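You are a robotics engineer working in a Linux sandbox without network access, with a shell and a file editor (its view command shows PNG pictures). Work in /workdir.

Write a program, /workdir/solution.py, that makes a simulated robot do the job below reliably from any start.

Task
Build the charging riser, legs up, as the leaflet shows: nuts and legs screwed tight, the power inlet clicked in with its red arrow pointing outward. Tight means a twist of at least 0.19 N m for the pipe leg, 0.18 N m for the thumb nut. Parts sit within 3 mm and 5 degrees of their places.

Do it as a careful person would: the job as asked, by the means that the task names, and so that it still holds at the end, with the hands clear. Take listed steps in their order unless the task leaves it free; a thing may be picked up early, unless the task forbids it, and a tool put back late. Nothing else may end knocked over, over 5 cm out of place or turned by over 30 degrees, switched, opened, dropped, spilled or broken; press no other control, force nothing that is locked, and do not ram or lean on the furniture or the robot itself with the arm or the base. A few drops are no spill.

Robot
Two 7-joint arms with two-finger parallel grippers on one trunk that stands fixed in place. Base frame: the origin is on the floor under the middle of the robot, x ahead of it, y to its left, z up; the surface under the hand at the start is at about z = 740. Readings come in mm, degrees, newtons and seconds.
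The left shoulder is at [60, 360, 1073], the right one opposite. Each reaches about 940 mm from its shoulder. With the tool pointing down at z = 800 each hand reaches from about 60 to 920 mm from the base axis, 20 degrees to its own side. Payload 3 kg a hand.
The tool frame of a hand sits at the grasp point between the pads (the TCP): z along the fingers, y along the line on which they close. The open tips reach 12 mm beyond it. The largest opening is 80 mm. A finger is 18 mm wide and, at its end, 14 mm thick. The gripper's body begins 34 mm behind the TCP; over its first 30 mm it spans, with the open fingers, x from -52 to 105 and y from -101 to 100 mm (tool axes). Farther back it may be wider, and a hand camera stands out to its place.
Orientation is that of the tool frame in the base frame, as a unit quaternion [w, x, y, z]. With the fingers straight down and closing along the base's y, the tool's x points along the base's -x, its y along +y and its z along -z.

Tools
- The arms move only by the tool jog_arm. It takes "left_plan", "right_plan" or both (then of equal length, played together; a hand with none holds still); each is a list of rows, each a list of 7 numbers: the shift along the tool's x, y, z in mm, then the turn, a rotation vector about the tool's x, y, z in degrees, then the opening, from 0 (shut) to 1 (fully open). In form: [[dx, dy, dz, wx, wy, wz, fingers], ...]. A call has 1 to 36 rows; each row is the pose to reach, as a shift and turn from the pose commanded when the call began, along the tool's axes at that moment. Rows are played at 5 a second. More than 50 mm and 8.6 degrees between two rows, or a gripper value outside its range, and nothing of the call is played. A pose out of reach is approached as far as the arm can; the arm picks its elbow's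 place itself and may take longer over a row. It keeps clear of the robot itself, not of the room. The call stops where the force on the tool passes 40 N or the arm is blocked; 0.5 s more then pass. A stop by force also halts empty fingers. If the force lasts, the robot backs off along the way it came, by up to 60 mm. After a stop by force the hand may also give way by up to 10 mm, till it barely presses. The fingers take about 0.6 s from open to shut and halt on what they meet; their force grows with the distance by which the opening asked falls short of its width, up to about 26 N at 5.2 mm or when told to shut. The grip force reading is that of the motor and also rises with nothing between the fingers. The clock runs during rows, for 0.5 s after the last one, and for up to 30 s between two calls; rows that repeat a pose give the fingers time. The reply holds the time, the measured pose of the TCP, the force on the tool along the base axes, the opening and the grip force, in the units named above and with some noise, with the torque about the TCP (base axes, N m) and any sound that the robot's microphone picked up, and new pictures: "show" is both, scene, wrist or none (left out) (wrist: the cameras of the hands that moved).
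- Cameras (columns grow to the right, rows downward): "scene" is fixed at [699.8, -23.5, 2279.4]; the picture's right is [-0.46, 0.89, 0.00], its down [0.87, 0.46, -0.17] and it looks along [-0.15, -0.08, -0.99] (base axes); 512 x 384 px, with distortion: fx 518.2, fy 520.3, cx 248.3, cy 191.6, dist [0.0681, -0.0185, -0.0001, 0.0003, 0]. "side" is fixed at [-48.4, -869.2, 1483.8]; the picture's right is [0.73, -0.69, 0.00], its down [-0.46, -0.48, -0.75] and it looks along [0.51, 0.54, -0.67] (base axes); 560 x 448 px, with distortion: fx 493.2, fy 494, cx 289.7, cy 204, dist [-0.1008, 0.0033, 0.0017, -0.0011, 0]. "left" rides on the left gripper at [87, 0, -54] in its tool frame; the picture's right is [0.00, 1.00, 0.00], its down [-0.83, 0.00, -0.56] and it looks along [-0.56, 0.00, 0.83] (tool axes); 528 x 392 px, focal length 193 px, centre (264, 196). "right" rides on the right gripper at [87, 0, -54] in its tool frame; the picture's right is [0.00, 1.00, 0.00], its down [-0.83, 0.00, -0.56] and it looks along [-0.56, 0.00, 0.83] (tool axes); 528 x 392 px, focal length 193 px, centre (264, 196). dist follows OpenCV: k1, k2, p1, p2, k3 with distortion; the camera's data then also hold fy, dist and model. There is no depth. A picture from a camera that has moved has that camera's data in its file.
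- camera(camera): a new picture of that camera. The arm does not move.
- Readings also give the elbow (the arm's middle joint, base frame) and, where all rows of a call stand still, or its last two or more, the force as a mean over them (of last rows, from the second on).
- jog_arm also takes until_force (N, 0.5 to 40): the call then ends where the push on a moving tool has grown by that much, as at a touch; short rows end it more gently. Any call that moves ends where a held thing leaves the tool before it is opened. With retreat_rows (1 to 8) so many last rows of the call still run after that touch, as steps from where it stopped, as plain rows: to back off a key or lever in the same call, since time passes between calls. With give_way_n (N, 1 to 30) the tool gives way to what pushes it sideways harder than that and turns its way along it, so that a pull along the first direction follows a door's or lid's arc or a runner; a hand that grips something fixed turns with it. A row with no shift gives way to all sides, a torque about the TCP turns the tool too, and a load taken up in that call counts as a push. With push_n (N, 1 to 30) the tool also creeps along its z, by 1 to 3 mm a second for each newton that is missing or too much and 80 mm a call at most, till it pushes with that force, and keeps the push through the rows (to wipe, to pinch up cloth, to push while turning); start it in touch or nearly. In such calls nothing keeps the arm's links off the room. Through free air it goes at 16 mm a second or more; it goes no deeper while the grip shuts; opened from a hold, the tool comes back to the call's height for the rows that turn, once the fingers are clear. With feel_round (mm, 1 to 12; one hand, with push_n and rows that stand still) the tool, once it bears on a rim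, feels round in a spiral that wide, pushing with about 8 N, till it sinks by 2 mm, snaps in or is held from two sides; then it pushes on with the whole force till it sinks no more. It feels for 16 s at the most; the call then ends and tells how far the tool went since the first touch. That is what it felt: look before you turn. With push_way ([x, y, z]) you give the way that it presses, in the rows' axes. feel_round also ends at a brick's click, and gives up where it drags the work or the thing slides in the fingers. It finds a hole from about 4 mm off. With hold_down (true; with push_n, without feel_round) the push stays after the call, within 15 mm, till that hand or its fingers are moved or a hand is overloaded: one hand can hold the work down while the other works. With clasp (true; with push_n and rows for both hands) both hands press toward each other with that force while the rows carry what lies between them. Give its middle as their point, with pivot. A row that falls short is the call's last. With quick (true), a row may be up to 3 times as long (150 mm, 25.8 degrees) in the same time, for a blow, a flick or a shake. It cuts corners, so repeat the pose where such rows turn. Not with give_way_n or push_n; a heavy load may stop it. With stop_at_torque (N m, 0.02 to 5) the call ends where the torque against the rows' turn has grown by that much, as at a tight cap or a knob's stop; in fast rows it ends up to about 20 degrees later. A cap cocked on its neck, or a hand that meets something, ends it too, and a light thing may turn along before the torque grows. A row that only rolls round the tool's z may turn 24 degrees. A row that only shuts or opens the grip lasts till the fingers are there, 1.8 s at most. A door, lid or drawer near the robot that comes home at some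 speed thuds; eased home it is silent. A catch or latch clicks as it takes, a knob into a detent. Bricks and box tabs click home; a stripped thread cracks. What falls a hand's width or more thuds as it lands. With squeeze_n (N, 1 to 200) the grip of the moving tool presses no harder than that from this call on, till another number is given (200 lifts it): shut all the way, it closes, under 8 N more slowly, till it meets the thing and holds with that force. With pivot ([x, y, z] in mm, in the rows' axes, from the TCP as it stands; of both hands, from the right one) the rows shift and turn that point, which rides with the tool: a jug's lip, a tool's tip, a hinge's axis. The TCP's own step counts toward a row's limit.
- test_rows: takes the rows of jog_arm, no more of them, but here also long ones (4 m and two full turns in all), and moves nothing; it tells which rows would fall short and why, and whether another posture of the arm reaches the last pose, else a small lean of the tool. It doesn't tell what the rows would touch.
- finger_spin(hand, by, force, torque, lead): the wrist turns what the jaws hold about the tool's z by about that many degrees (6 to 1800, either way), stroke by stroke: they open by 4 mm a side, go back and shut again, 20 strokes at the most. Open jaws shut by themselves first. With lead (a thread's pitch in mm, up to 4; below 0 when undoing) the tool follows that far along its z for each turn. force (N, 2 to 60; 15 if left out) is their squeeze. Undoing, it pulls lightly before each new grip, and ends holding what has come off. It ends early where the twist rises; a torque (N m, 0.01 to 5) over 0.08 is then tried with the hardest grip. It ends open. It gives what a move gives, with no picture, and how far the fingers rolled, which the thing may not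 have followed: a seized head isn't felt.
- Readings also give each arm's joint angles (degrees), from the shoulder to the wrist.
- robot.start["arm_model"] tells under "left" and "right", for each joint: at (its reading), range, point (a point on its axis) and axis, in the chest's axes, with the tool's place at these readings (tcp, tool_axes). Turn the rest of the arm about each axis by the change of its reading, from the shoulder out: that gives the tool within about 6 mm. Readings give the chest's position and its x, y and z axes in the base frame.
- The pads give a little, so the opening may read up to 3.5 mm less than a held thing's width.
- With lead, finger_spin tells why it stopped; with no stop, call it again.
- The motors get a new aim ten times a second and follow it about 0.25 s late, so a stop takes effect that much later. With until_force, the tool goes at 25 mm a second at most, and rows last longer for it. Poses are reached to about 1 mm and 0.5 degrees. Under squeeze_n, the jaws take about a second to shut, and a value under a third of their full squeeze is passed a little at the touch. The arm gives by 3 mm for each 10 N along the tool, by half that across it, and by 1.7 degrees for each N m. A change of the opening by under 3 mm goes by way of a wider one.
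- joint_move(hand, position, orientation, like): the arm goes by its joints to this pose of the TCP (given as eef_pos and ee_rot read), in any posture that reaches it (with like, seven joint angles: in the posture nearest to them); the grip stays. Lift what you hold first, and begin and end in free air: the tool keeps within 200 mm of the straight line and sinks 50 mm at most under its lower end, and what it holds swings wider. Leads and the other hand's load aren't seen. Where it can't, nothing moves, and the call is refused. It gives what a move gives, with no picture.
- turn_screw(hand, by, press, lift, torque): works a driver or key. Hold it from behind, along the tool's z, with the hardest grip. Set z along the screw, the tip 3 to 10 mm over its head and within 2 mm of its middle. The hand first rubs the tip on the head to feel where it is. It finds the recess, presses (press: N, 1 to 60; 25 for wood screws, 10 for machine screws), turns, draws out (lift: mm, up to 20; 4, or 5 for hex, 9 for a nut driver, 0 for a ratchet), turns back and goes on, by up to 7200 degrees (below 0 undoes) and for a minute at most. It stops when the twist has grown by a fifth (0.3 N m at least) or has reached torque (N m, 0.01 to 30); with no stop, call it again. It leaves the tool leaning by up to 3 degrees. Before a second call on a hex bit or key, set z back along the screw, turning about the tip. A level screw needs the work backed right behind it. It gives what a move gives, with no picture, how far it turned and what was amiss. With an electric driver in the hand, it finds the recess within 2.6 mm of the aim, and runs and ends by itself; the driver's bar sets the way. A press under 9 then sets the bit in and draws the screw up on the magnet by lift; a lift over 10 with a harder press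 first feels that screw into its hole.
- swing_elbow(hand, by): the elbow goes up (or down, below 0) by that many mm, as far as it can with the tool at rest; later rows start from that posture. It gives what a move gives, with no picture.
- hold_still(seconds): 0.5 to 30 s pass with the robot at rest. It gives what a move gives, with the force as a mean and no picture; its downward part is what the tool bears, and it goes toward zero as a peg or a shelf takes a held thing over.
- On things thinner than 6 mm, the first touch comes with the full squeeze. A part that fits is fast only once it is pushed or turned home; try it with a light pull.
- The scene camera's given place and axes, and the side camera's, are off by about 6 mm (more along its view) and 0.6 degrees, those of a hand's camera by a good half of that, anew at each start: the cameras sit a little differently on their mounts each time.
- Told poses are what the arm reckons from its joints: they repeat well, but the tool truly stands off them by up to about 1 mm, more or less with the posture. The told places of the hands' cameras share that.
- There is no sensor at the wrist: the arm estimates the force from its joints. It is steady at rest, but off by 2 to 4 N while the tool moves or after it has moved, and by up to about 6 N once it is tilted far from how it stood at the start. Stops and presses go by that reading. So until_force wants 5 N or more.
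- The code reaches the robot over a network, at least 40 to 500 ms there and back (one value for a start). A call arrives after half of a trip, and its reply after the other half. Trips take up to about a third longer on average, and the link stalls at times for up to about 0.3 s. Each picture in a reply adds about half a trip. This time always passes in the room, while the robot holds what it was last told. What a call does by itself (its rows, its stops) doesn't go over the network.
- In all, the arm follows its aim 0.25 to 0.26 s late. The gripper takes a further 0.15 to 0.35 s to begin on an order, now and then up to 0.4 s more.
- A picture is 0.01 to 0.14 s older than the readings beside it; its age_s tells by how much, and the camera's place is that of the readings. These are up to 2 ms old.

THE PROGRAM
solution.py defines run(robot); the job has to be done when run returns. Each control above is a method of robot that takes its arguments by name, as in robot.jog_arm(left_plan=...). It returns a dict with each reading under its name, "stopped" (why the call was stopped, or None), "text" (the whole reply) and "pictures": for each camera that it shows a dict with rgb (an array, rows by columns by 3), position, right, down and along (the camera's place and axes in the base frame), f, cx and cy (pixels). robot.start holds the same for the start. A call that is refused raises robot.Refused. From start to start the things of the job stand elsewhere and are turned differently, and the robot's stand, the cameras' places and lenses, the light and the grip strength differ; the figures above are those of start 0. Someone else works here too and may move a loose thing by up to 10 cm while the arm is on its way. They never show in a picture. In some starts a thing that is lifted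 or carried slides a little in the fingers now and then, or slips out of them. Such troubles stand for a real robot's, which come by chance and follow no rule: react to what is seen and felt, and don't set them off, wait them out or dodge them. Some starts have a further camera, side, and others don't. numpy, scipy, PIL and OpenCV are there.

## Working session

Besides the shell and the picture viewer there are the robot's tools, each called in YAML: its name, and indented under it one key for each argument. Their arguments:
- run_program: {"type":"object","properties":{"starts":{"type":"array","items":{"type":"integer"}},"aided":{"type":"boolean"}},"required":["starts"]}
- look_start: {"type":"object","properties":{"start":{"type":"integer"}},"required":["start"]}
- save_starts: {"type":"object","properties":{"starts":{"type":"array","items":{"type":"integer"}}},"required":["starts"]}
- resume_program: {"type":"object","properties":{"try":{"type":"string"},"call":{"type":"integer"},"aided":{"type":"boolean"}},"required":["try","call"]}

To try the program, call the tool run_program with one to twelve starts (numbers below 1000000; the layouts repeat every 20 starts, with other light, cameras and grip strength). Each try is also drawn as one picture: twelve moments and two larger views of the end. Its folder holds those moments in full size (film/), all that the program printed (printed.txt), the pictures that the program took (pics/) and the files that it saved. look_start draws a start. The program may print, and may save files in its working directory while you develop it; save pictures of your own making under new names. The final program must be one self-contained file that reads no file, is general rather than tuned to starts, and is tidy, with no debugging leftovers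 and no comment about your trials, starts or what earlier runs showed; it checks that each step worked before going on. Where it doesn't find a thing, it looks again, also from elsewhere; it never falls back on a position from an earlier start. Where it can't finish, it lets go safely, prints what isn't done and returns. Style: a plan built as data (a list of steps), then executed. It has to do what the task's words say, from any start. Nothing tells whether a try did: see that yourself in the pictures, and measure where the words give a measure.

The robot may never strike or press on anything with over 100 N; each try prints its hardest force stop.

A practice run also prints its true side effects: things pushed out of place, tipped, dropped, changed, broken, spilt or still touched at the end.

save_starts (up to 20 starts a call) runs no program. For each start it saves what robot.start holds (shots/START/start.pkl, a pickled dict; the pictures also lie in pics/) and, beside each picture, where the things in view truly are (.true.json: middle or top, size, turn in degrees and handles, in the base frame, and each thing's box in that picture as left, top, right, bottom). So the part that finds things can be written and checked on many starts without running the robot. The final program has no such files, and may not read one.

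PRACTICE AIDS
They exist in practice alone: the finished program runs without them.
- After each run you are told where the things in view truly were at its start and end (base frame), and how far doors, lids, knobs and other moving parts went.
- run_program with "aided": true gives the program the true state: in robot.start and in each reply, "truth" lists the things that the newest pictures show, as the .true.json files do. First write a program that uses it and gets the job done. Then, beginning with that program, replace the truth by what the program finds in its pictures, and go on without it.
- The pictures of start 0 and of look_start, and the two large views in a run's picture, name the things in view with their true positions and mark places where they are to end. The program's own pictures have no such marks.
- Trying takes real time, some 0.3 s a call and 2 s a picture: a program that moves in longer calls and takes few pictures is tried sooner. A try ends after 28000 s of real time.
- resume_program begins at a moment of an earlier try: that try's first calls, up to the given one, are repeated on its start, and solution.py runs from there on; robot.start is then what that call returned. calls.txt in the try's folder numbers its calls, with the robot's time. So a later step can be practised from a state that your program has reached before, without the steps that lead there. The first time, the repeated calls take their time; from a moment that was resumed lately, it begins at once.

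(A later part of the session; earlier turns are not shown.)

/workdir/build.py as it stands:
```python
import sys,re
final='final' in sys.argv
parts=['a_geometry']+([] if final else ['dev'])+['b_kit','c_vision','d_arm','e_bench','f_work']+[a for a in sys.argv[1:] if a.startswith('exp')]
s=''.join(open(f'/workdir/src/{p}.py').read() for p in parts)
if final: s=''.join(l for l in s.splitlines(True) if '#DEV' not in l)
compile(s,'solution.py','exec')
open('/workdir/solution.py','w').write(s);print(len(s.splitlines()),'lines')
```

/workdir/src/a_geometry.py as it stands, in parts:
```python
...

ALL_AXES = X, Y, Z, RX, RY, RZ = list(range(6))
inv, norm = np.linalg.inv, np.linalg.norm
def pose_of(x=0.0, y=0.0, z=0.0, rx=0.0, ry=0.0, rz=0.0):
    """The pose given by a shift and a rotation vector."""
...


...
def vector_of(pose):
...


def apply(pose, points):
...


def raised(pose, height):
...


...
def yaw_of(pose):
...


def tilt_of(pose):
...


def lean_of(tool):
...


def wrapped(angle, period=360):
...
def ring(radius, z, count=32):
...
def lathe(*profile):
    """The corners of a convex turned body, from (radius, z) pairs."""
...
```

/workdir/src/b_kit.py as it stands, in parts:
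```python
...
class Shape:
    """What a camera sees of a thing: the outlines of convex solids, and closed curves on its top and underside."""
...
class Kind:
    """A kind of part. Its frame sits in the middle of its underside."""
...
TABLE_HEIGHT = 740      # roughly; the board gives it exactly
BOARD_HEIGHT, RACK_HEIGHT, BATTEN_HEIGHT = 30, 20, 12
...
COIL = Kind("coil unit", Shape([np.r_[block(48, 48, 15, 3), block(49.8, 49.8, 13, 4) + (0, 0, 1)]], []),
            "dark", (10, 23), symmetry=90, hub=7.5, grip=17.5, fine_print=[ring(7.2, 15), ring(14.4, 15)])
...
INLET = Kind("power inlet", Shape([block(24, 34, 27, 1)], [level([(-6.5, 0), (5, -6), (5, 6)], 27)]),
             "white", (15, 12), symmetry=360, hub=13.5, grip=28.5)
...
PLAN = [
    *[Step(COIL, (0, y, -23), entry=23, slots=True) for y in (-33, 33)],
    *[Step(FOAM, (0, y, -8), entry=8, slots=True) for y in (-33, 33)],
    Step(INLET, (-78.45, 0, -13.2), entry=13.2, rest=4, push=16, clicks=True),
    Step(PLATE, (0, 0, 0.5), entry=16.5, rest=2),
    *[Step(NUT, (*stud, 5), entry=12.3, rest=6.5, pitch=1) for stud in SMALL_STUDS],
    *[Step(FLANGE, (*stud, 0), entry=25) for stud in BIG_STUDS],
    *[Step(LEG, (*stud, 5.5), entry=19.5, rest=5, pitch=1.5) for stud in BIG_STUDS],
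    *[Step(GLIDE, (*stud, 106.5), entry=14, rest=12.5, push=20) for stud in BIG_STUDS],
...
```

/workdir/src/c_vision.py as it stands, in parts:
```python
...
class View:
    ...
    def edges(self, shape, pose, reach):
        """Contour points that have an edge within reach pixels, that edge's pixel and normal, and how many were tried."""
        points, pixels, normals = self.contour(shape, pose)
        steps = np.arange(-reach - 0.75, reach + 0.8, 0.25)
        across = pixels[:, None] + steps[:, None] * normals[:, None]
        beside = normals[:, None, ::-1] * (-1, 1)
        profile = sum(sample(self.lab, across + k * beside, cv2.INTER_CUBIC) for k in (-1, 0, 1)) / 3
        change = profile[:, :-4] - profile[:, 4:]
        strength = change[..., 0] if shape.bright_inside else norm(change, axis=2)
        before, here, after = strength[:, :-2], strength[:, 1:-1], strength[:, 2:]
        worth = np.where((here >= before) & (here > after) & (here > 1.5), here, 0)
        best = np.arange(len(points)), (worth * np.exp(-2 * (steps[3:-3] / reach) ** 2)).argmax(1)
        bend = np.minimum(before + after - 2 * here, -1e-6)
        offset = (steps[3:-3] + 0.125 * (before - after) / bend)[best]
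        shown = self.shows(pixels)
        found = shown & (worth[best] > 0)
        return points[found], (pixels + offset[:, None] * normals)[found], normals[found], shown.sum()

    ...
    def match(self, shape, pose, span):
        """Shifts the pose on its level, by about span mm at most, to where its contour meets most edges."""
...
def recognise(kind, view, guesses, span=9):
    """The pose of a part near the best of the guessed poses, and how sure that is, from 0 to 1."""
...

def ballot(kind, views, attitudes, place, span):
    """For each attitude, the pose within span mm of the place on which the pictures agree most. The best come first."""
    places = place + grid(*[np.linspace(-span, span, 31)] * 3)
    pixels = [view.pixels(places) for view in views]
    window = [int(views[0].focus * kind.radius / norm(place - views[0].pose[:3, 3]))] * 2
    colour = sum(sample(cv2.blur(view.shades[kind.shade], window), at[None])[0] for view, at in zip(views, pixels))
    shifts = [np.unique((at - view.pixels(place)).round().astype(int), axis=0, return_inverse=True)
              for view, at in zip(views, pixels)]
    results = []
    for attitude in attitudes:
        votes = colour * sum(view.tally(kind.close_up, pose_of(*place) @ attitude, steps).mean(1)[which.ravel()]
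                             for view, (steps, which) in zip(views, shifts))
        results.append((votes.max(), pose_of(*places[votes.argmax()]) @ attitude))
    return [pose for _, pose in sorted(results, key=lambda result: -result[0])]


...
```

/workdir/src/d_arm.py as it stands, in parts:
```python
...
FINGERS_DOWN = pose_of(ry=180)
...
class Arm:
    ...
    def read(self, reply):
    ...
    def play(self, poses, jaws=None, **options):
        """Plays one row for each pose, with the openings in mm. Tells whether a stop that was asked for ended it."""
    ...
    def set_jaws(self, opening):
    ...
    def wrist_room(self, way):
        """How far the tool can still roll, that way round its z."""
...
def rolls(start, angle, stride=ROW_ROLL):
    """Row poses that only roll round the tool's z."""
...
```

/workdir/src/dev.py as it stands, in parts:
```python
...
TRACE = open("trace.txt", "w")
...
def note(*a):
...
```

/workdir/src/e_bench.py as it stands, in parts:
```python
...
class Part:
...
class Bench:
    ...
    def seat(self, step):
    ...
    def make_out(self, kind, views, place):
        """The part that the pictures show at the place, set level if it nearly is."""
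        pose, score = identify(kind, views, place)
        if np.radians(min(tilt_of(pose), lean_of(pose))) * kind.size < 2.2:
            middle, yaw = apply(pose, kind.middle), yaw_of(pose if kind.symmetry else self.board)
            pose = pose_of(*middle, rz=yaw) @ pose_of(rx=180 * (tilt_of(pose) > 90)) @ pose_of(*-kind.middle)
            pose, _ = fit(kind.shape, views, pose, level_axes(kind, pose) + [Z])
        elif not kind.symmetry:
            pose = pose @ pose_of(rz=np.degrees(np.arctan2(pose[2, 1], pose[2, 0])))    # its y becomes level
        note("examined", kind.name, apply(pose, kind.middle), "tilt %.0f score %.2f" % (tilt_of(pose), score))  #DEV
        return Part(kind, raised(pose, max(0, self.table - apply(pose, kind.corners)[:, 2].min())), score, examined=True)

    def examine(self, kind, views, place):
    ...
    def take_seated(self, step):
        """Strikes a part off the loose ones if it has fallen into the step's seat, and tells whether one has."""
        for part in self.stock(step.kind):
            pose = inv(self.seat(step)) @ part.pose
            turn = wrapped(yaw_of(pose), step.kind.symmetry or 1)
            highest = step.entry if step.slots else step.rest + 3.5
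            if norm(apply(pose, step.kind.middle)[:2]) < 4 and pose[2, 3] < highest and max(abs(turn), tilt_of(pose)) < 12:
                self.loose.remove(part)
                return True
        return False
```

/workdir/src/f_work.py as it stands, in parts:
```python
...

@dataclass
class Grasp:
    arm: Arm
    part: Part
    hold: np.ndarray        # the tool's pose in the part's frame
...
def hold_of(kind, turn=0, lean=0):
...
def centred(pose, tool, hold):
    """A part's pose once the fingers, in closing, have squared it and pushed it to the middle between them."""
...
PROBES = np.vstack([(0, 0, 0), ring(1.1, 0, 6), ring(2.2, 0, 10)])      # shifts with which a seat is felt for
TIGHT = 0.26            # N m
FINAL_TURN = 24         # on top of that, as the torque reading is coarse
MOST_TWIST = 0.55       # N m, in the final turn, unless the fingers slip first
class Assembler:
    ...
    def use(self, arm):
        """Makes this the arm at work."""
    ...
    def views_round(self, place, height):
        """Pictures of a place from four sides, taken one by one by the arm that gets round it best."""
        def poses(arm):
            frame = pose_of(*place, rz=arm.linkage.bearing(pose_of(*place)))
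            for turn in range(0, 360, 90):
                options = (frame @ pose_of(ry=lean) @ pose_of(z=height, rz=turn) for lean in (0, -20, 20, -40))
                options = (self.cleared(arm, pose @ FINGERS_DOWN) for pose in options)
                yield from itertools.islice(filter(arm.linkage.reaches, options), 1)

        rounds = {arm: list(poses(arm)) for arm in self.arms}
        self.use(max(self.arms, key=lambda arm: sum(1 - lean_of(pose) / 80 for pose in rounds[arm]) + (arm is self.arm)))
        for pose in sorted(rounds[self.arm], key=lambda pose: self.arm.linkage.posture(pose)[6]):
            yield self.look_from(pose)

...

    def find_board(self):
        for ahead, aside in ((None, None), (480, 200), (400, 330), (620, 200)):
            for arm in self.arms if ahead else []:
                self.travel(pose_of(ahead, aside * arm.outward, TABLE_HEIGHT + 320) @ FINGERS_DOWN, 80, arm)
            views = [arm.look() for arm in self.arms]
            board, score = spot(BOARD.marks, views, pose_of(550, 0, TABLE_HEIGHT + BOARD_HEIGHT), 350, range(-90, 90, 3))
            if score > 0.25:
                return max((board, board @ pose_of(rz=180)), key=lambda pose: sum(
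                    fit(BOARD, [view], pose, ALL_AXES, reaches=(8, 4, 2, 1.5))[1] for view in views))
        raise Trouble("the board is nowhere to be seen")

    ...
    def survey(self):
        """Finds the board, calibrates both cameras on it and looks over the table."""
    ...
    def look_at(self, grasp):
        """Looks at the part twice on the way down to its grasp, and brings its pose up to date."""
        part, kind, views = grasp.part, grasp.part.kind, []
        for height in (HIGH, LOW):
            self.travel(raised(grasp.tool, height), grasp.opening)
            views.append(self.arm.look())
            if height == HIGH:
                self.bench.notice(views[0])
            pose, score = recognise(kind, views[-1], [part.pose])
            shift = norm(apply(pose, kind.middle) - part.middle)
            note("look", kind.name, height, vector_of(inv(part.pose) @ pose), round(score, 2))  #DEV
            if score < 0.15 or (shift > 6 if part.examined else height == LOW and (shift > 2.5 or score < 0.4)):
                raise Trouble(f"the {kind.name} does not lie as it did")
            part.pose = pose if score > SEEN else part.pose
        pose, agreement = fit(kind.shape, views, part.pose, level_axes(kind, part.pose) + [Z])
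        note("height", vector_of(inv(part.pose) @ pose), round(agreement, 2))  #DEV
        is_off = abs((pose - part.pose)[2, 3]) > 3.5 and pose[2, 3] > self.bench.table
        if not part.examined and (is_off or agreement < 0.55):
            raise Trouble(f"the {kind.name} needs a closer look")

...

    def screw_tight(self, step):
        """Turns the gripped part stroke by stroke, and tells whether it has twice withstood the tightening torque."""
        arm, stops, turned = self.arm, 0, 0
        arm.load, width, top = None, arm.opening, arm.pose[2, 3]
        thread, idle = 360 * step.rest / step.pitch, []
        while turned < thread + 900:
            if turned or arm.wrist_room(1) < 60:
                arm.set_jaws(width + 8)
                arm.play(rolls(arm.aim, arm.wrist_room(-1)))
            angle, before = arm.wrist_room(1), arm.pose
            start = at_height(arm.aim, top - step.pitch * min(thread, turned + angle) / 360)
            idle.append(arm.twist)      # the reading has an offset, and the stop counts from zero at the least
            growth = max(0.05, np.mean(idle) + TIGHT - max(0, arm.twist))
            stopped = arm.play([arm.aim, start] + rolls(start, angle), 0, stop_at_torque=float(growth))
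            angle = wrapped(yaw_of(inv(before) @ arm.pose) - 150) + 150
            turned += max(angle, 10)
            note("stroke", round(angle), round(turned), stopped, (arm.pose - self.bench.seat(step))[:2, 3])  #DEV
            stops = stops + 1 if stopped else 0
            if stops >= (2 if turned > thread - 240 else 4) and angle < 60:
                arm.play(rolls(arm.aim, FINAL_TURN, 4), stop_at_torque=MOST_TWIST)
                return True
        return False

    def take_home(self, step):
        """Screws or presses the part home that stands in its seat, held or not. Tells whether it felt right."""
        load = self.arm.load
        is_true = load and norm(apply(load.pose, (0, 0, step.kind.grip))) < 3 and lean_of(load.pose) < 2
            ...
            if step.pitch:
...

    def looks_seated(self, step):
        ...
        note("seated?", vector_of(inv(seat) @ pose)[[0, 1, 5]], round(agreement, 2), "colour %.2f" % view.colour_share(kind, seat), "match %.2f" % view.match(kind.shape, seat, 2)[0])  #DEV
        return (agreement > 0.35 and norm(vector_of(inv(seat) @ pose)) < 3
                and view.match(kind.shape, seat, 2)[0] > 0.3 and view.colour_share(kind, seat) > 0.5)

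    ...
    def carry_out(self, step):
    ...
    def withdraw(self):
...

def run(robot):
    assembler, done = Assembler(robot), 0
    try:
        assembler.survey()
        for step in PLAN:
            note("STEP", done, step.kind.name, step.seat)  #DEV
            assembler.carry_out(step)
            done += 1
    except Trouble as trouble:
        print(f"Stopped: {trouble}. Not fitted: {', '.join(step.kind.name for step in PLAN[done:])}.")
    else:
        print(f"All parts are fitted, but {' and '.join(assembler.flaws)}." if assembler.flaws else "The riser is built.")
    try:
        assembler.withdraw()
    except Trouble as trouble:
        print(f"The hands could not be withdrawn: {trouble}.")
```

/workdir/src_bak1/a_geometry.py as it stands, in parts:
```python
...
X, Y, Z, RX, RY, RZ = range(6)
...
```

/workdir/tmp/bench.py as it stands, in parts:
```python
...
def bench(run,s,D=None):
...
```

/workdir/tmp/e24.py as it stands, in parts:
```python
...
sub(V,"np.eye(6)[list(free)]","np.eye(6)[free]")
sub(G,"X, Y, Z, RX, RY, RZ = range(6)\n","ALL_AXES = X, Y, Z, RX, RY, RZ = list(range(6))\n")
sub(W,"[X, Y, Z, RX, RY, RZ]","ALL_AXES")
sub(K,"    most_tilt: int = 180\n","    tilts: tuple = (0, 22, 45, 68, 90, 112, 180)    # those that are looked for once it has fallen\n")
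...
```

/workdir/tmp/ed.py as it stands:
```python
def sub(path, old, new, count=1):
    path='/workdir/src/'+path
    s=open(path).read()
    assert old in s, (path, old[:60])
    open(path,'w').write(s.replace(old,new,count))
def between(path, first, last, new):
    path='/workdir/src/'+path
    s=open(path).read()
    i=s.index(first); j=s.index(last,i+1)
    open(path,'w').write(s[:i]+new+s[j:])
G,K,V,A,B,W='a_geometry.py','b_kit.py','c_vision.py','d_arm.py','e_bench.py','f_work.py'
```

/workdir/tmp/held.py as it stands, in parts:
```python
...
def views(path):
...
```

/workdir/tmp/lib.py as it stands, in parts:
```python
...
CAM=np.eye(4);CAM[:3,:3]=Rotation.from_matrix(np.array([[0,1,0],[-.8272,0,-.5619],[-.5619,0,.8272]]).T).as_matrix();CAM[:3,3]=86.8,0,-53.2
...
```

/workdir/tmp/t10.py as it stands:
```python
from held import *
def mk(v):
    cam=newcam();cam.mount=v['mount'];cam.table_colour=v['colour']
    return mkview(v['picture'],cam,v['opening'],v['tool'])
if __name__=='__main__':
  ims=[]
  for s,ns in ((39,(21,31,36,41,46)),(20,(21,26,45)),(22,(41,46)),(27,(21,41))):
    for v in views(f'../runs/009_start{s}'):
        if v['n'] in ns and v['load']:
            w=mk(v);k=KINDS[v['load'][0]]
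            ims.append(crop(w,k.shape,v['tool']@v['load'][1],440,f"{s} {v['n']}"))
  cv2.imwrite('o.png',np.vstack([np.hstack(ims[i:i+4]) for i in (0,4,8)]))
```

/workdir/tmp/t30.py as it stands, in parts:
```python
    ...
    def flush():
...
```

View /workdir/tmp/o.png

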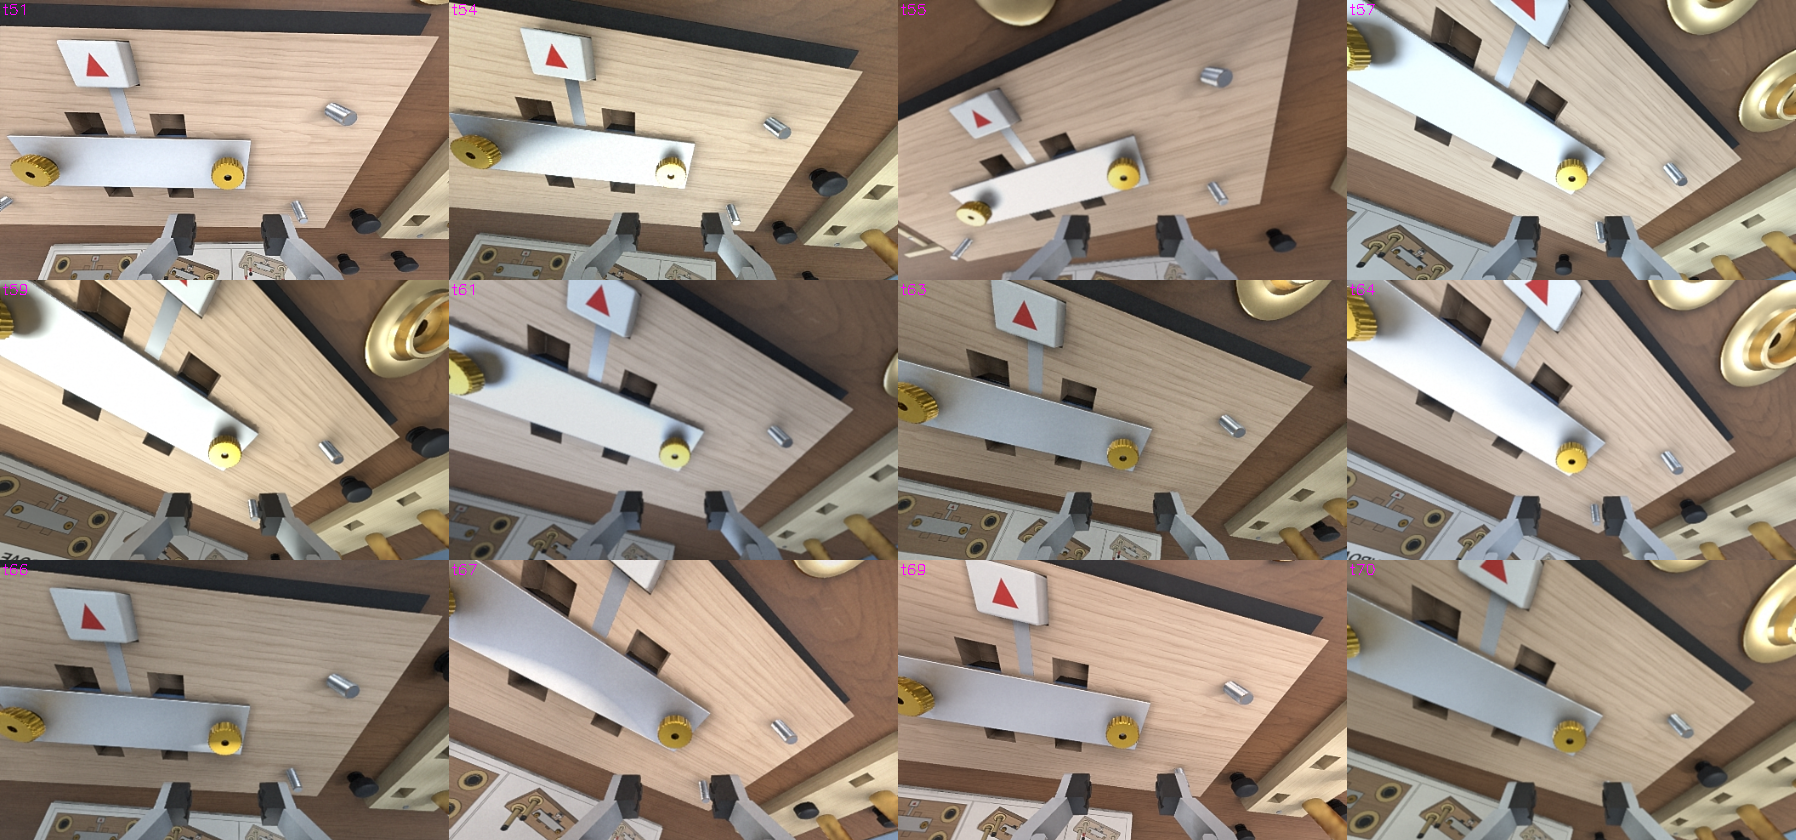

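```bash
cd /workdir/tmp; python - <<'E'
from ed import *
between(W,'''    def screw_tight(self, step):''','''    def take_home(''','''    def screw_tight(self, step):
        """Turns the gripped part stroke by stroke, and tells whether it has withstood the tightening torque."""
        arm, stalls, turned, idle = self.arm, 0, 0, []
        arm.load, width, top, thread = None, arm.opening, arm.pose[:3, 3], 360 * step.rest / step.pitch
        while turned < thread + 900:
            if turned or arm.wrist_room(1) < 60:
                arm.set_jaws(width + 8)
                arm.play(rolls(arm.aim, arm.wrist_room(-1)))
            angle, before, start = arm.wrist_room(1), arm.pose, arm.aim.copy()
            start[:3, 3] = top - (0, 0, step.pitch * min(thread, turned + angle) / 360)
            idle.append(arm.twist)      # the reading has an offset, and the stop counts from zero at the least
            growth = max(0.05, np.mean(idle) + TIGHT - max(0, arm.twist))
            stopped = arm.play([arm.aim, start] + rolls(start, angle), 0, stop_at_torque=float(growth))
            angle = wrapped(yaw_of(inv(before) @ arm.pose) - 150) + 150
            turned += max(angle, 10)
            note("stroke", round(angle), round(turned), stopped, (arm.pose - self.bench.seat(step))[:2, 3])  #DEV
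            stalls = stalls + (angle < 60) if stopped else 0
            if stalls >= (1 if turned > thread else 4):
                arm.play(rolls(arm.aim, FINAL_TURN, 4), stop_at_torque=MOST_TWIST)
                return True
        return False

''')
sub(K,'rest=6.5, pitch=1)','rest=6.1, pitch=1)')
sub(K,'rest=5, pitch=1.5)','rest=4.6, pitch=1.5)')
sub(V,'''def ballot(''','''def is_reversed(kind, view, pose):
    """Whether an upright part that has a front shows it on the other side."""
    as_given, turned = (view.match(kind.shape, pose @ pose_of(rz=turn), 2)[0] for turn in (0, 180))
    return kind.symmetry == 360 and tilt_of(pose) < 10 and turned > as_given


def ballot(''')
sub(W,'''        if not part.examined and (is_off or agreement < 0.55):
''','''        if is_reversed(kind, views[-1], part.pose) or (not part.examined and (is_off or agreement < 0.55)):
''')
sub(W,'''        return (agreement > 0.35 and norm(vector_of(inv(seat) @ pose)) < 3
''','''        return (agreement > 0.35 and norm(vector_of(inv(seat) @ pose)) < 3 and not is_reversed(kind, view, pose)
''')
sub(G,'ALL_AXES = X, Y, Z, RX, RY, RZ = list(range(6))','X, Y, Z, RX, RY, RZ = range(6)\nALL_AXES = [X, Y, Z, RX, RY, RZ]')
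E
cat > t34.py <<'E'
from t10 import *
for path in sorted(glob.glob('../runs/020_*')):
    prev=[];out=[]
    for v in views(path):
        if v['load'] and v['load'][0]=='power inlet' and prev[-1]['why']=='pick_up':
            pose=prev[-1]['tool']@v['load'][1]
            for p in prev[:2]:
                w=mk(p);pose2,_=recognise(INLET,w,[pose]);out.append('%.2f/%.2f'%tuple(w.match(INLET.shape,pose2@pose_of(rz=t),2)[0] for t in (0,180)))
        if v['load'] and v['load'][0]=='cover plate': break
        prev=(prev+[v])[-3:]
    print(path[-2:],*out,end=' | ')
E
python t34.py; cd ..; python build.py final; python tmp/lint.py long | cut -c1-175
```

```text
51 0.88/0.57 0.90/0.58 | 54 0.87/0.58 0.88/0.61 | 55 0.87/0.58 0.92/0.56 | 57 0.88/0.59 0.89/0.60 | 59 0.80/0.55 0.86/0.56 | 61 0.81/0.54 0.87/0.55 | 63 0.90/0.58 0.92/0.59 0.89/0.59 0.90/0.56 | 64 0.90/0.57 0.89/0.56 | 66 | 67 0.89/0.60 0.92/0.61 | 69 0.89/0.57 0.89/0.58 0.88/0.58 0.89/0.57 | 70 0.86/0.57 0.87/0.56 | 1616 lines
unused run
long 188 121 NUT = Kind("thumb nut", Shape([lathe((13.3, 4.7), (13.9, 5.5
long 196 123 GLIDE = Kind("foot glide", Shape([lathe((8.5, 0), (9.7, 3), 
long 339 122 """Contour points that have an edge within reach pixels, tha
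long 961 121 return Part(kind, raised(pose, max(0, self.table - apply(pos
long 980 123 if norm(apply(pose, step.kind.middle)[:2]) < 4 and pose[2, 3
long 1199 121 self.use(max(self.arms, key=lambda arm: sum(1 - lean_of(pose
long 1210 121 board, score = spot(BOARD.marks, views, pose_of(550, 0, TABL
long 1612 122 print(f"All parts are fitted, but {' and '.join(assembler.fl
```

```bash
cd /workdir/tmp; python - <<'E'
from ed import *
between(K,'NUT = Kind(','''

@dataclass
class Step''','''NUT = Kind("thumb nut",
           Shape([lathe((13.3, 4.7), (13.9, 5.5), (13.9, 14.3), (13.2, 15.2)), lathe((7.3, 0), (7.3, 4.7))],
                 [ring(2.5, 15.2), ring(13.2, 15.2)], [ring(2.5, 0), ring(7.3, 0), ring(13.3, 4.7)]),
           "gold", (13, 12.5), symmetry=0, hub=9.5, grip=15.5, waist=27.5)
FLANGE = Kind("flange", Shape([lathe((30, 0), (36, 2.7)), lathe((19, 8), (19, 18.5), (17.5, 20))], [ring(15.2, 19.2)]),
              "gold", (4, 33), symmetry=0, hub=14, grip=21, waist=38, tilts=(0, 22, 45, 68))
LEG = Kind("pipe leg", Shape([lathe((13.35, 0), (13.35, 114.3), (12.7, 115))], [ring(10.3, 114.2)], [ring(4.5, 0)]),
           "gold", (114, 9), symmetry=0, hub=95, grip=101, waist=26.7)
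GLIDE = Kind("foot glide",
             Shape([lathe((8.5, 0), (9.7, 3), (9.7, 14)), lathe((14.75, 14), (14.75, 24.5), (8, 27.5))], []),
             "dark", (17, 13), symmetry=0, hub=19.25, grip=26, waist=29.5)
''')
sub(V,'''"""Contour points that have an edge within reach pixels, that edge's pixel and normal, and how many were tried."""''','''"""Contour points with an edge within reach pixels, that edge's pixel and normal, and how many were tried."""''')
sub(B,'''        return Part(kind, raised(pose, max(0, self.table - apply(pose, kind.corners)[:, 2].min())), score, examined=True)
''','''        sunk = max(0, self.table - apply(pose, kind.corners)[:, 2].min())
        return Part(kind, raised(pose, sunk), score, examined=True)
''')
sub(B,'''            turn = wrapped(yaw_of(pose), step.kind.symmetry or 1)
''','''            askew = max(abs(wrapped(yaw_of(pose), step.kind.symmetry or 1)), tilt_of(pose))
''')
sub(B,'max(abs(turn), tilt_of(pose)) < 12','askew < 12')
sub(W,'''        self.use(max(self.arms, key=lambda arm: sum(1 - lean_of(pose) / 80 for pose in rounds[arm]) + (arm is self.arm)))
''','''        merits = {arm: sum(1 - lean_of(pose) / 80 for pose in rounds[arm]) + (arm is self.arm) for arm in self.arms}
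        self.use(max(merits, key=merits.get))
''')
sub(W,'''    def find_board(self):
''','''    def find_board(self):
        """The board's rough pose, seen from where the hands are or else from other places."""
        ahead_of_robot = pose_of(550, 0, TABLE_HEIGHT + BOARD_HEIGHT)
''')
sub(W,'views, pose_of(550, 0, TABLE_HEIGHT + BOARD_HEIGHT), 350','views, ahead_of_robot, 350')
s=open('../src/f_work.py').read()
s=s[:s.index('def run(robot):')]+'''def run(robot):
    assembler, done = Assembler(robot), 0
    try:
        assembler.survey()
        for step in PLAN:
            note("STEP", done, step.kind.name, step.seat)  #DEV
            assembler.carry_out(step)
            done += 1
    except Exception as trouble:    # whatever it is, the hands still have to be freed
        print(f"Stopped: {trouble}. Not fitted: {', '.join(step.kind.name for step in PLAN[done:])}.")
        import traceback; traceback.print_exc(file=TRACE); TRACE.flush()  #DEV
    else:
        flaws = " and ".join(assembler.flaws)
        print(f"All parts are fitted, but {flaws}." if flaws else "The riser is built.")
    try:
        assembler.withdraw()
    except Trouble as trouble:
        print(f"The hands could not be withdrawn: {trouble}.")
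'''
open('../src/f_work.py','w').write(s)
E
cd ..; python build.py final; python tmp/lint.py long | cut -c1-175; python build.py; cd tmp; python - <<'E'
from lib import *
p=pose_of(500,100,740,rz=20);h=hold_of(COIL,90,12);t=pose_of(1,2,0)@p@pose_of(rz=3)@h
c=centred(p,t,h);print(vector_of(c),vector_of(inv(t)@c@h))
m=raised(CAM,1.0);print((pose_of(0,0,900)@FINGERS_DOWN@m)[2,3],(pose_of(0,0,900)@FINGERS_DOWN@CAM)[2,3])
felt=[(3.,*PROBES[0]),(2.,*PROBES[3])];print(PROBES[np.argsort(-PROBES @ min(felt)[1:])][:5])
E
```

```text
1622 lines
unused run
1675 lines
[501.57 100.67 740.     0.     0.    23.  ] [ 1.42 -0.    0.3  -0.    0.    0.  ]
952.2 953.2
[[-0.68  2.09  0.  ]
 [-1.78  1.29  0.  ]
 [ 0.68  2.09  0.  ]
 [-0.55  0.95  0.  ]
 [-2.2   0.    0.  ]]
```

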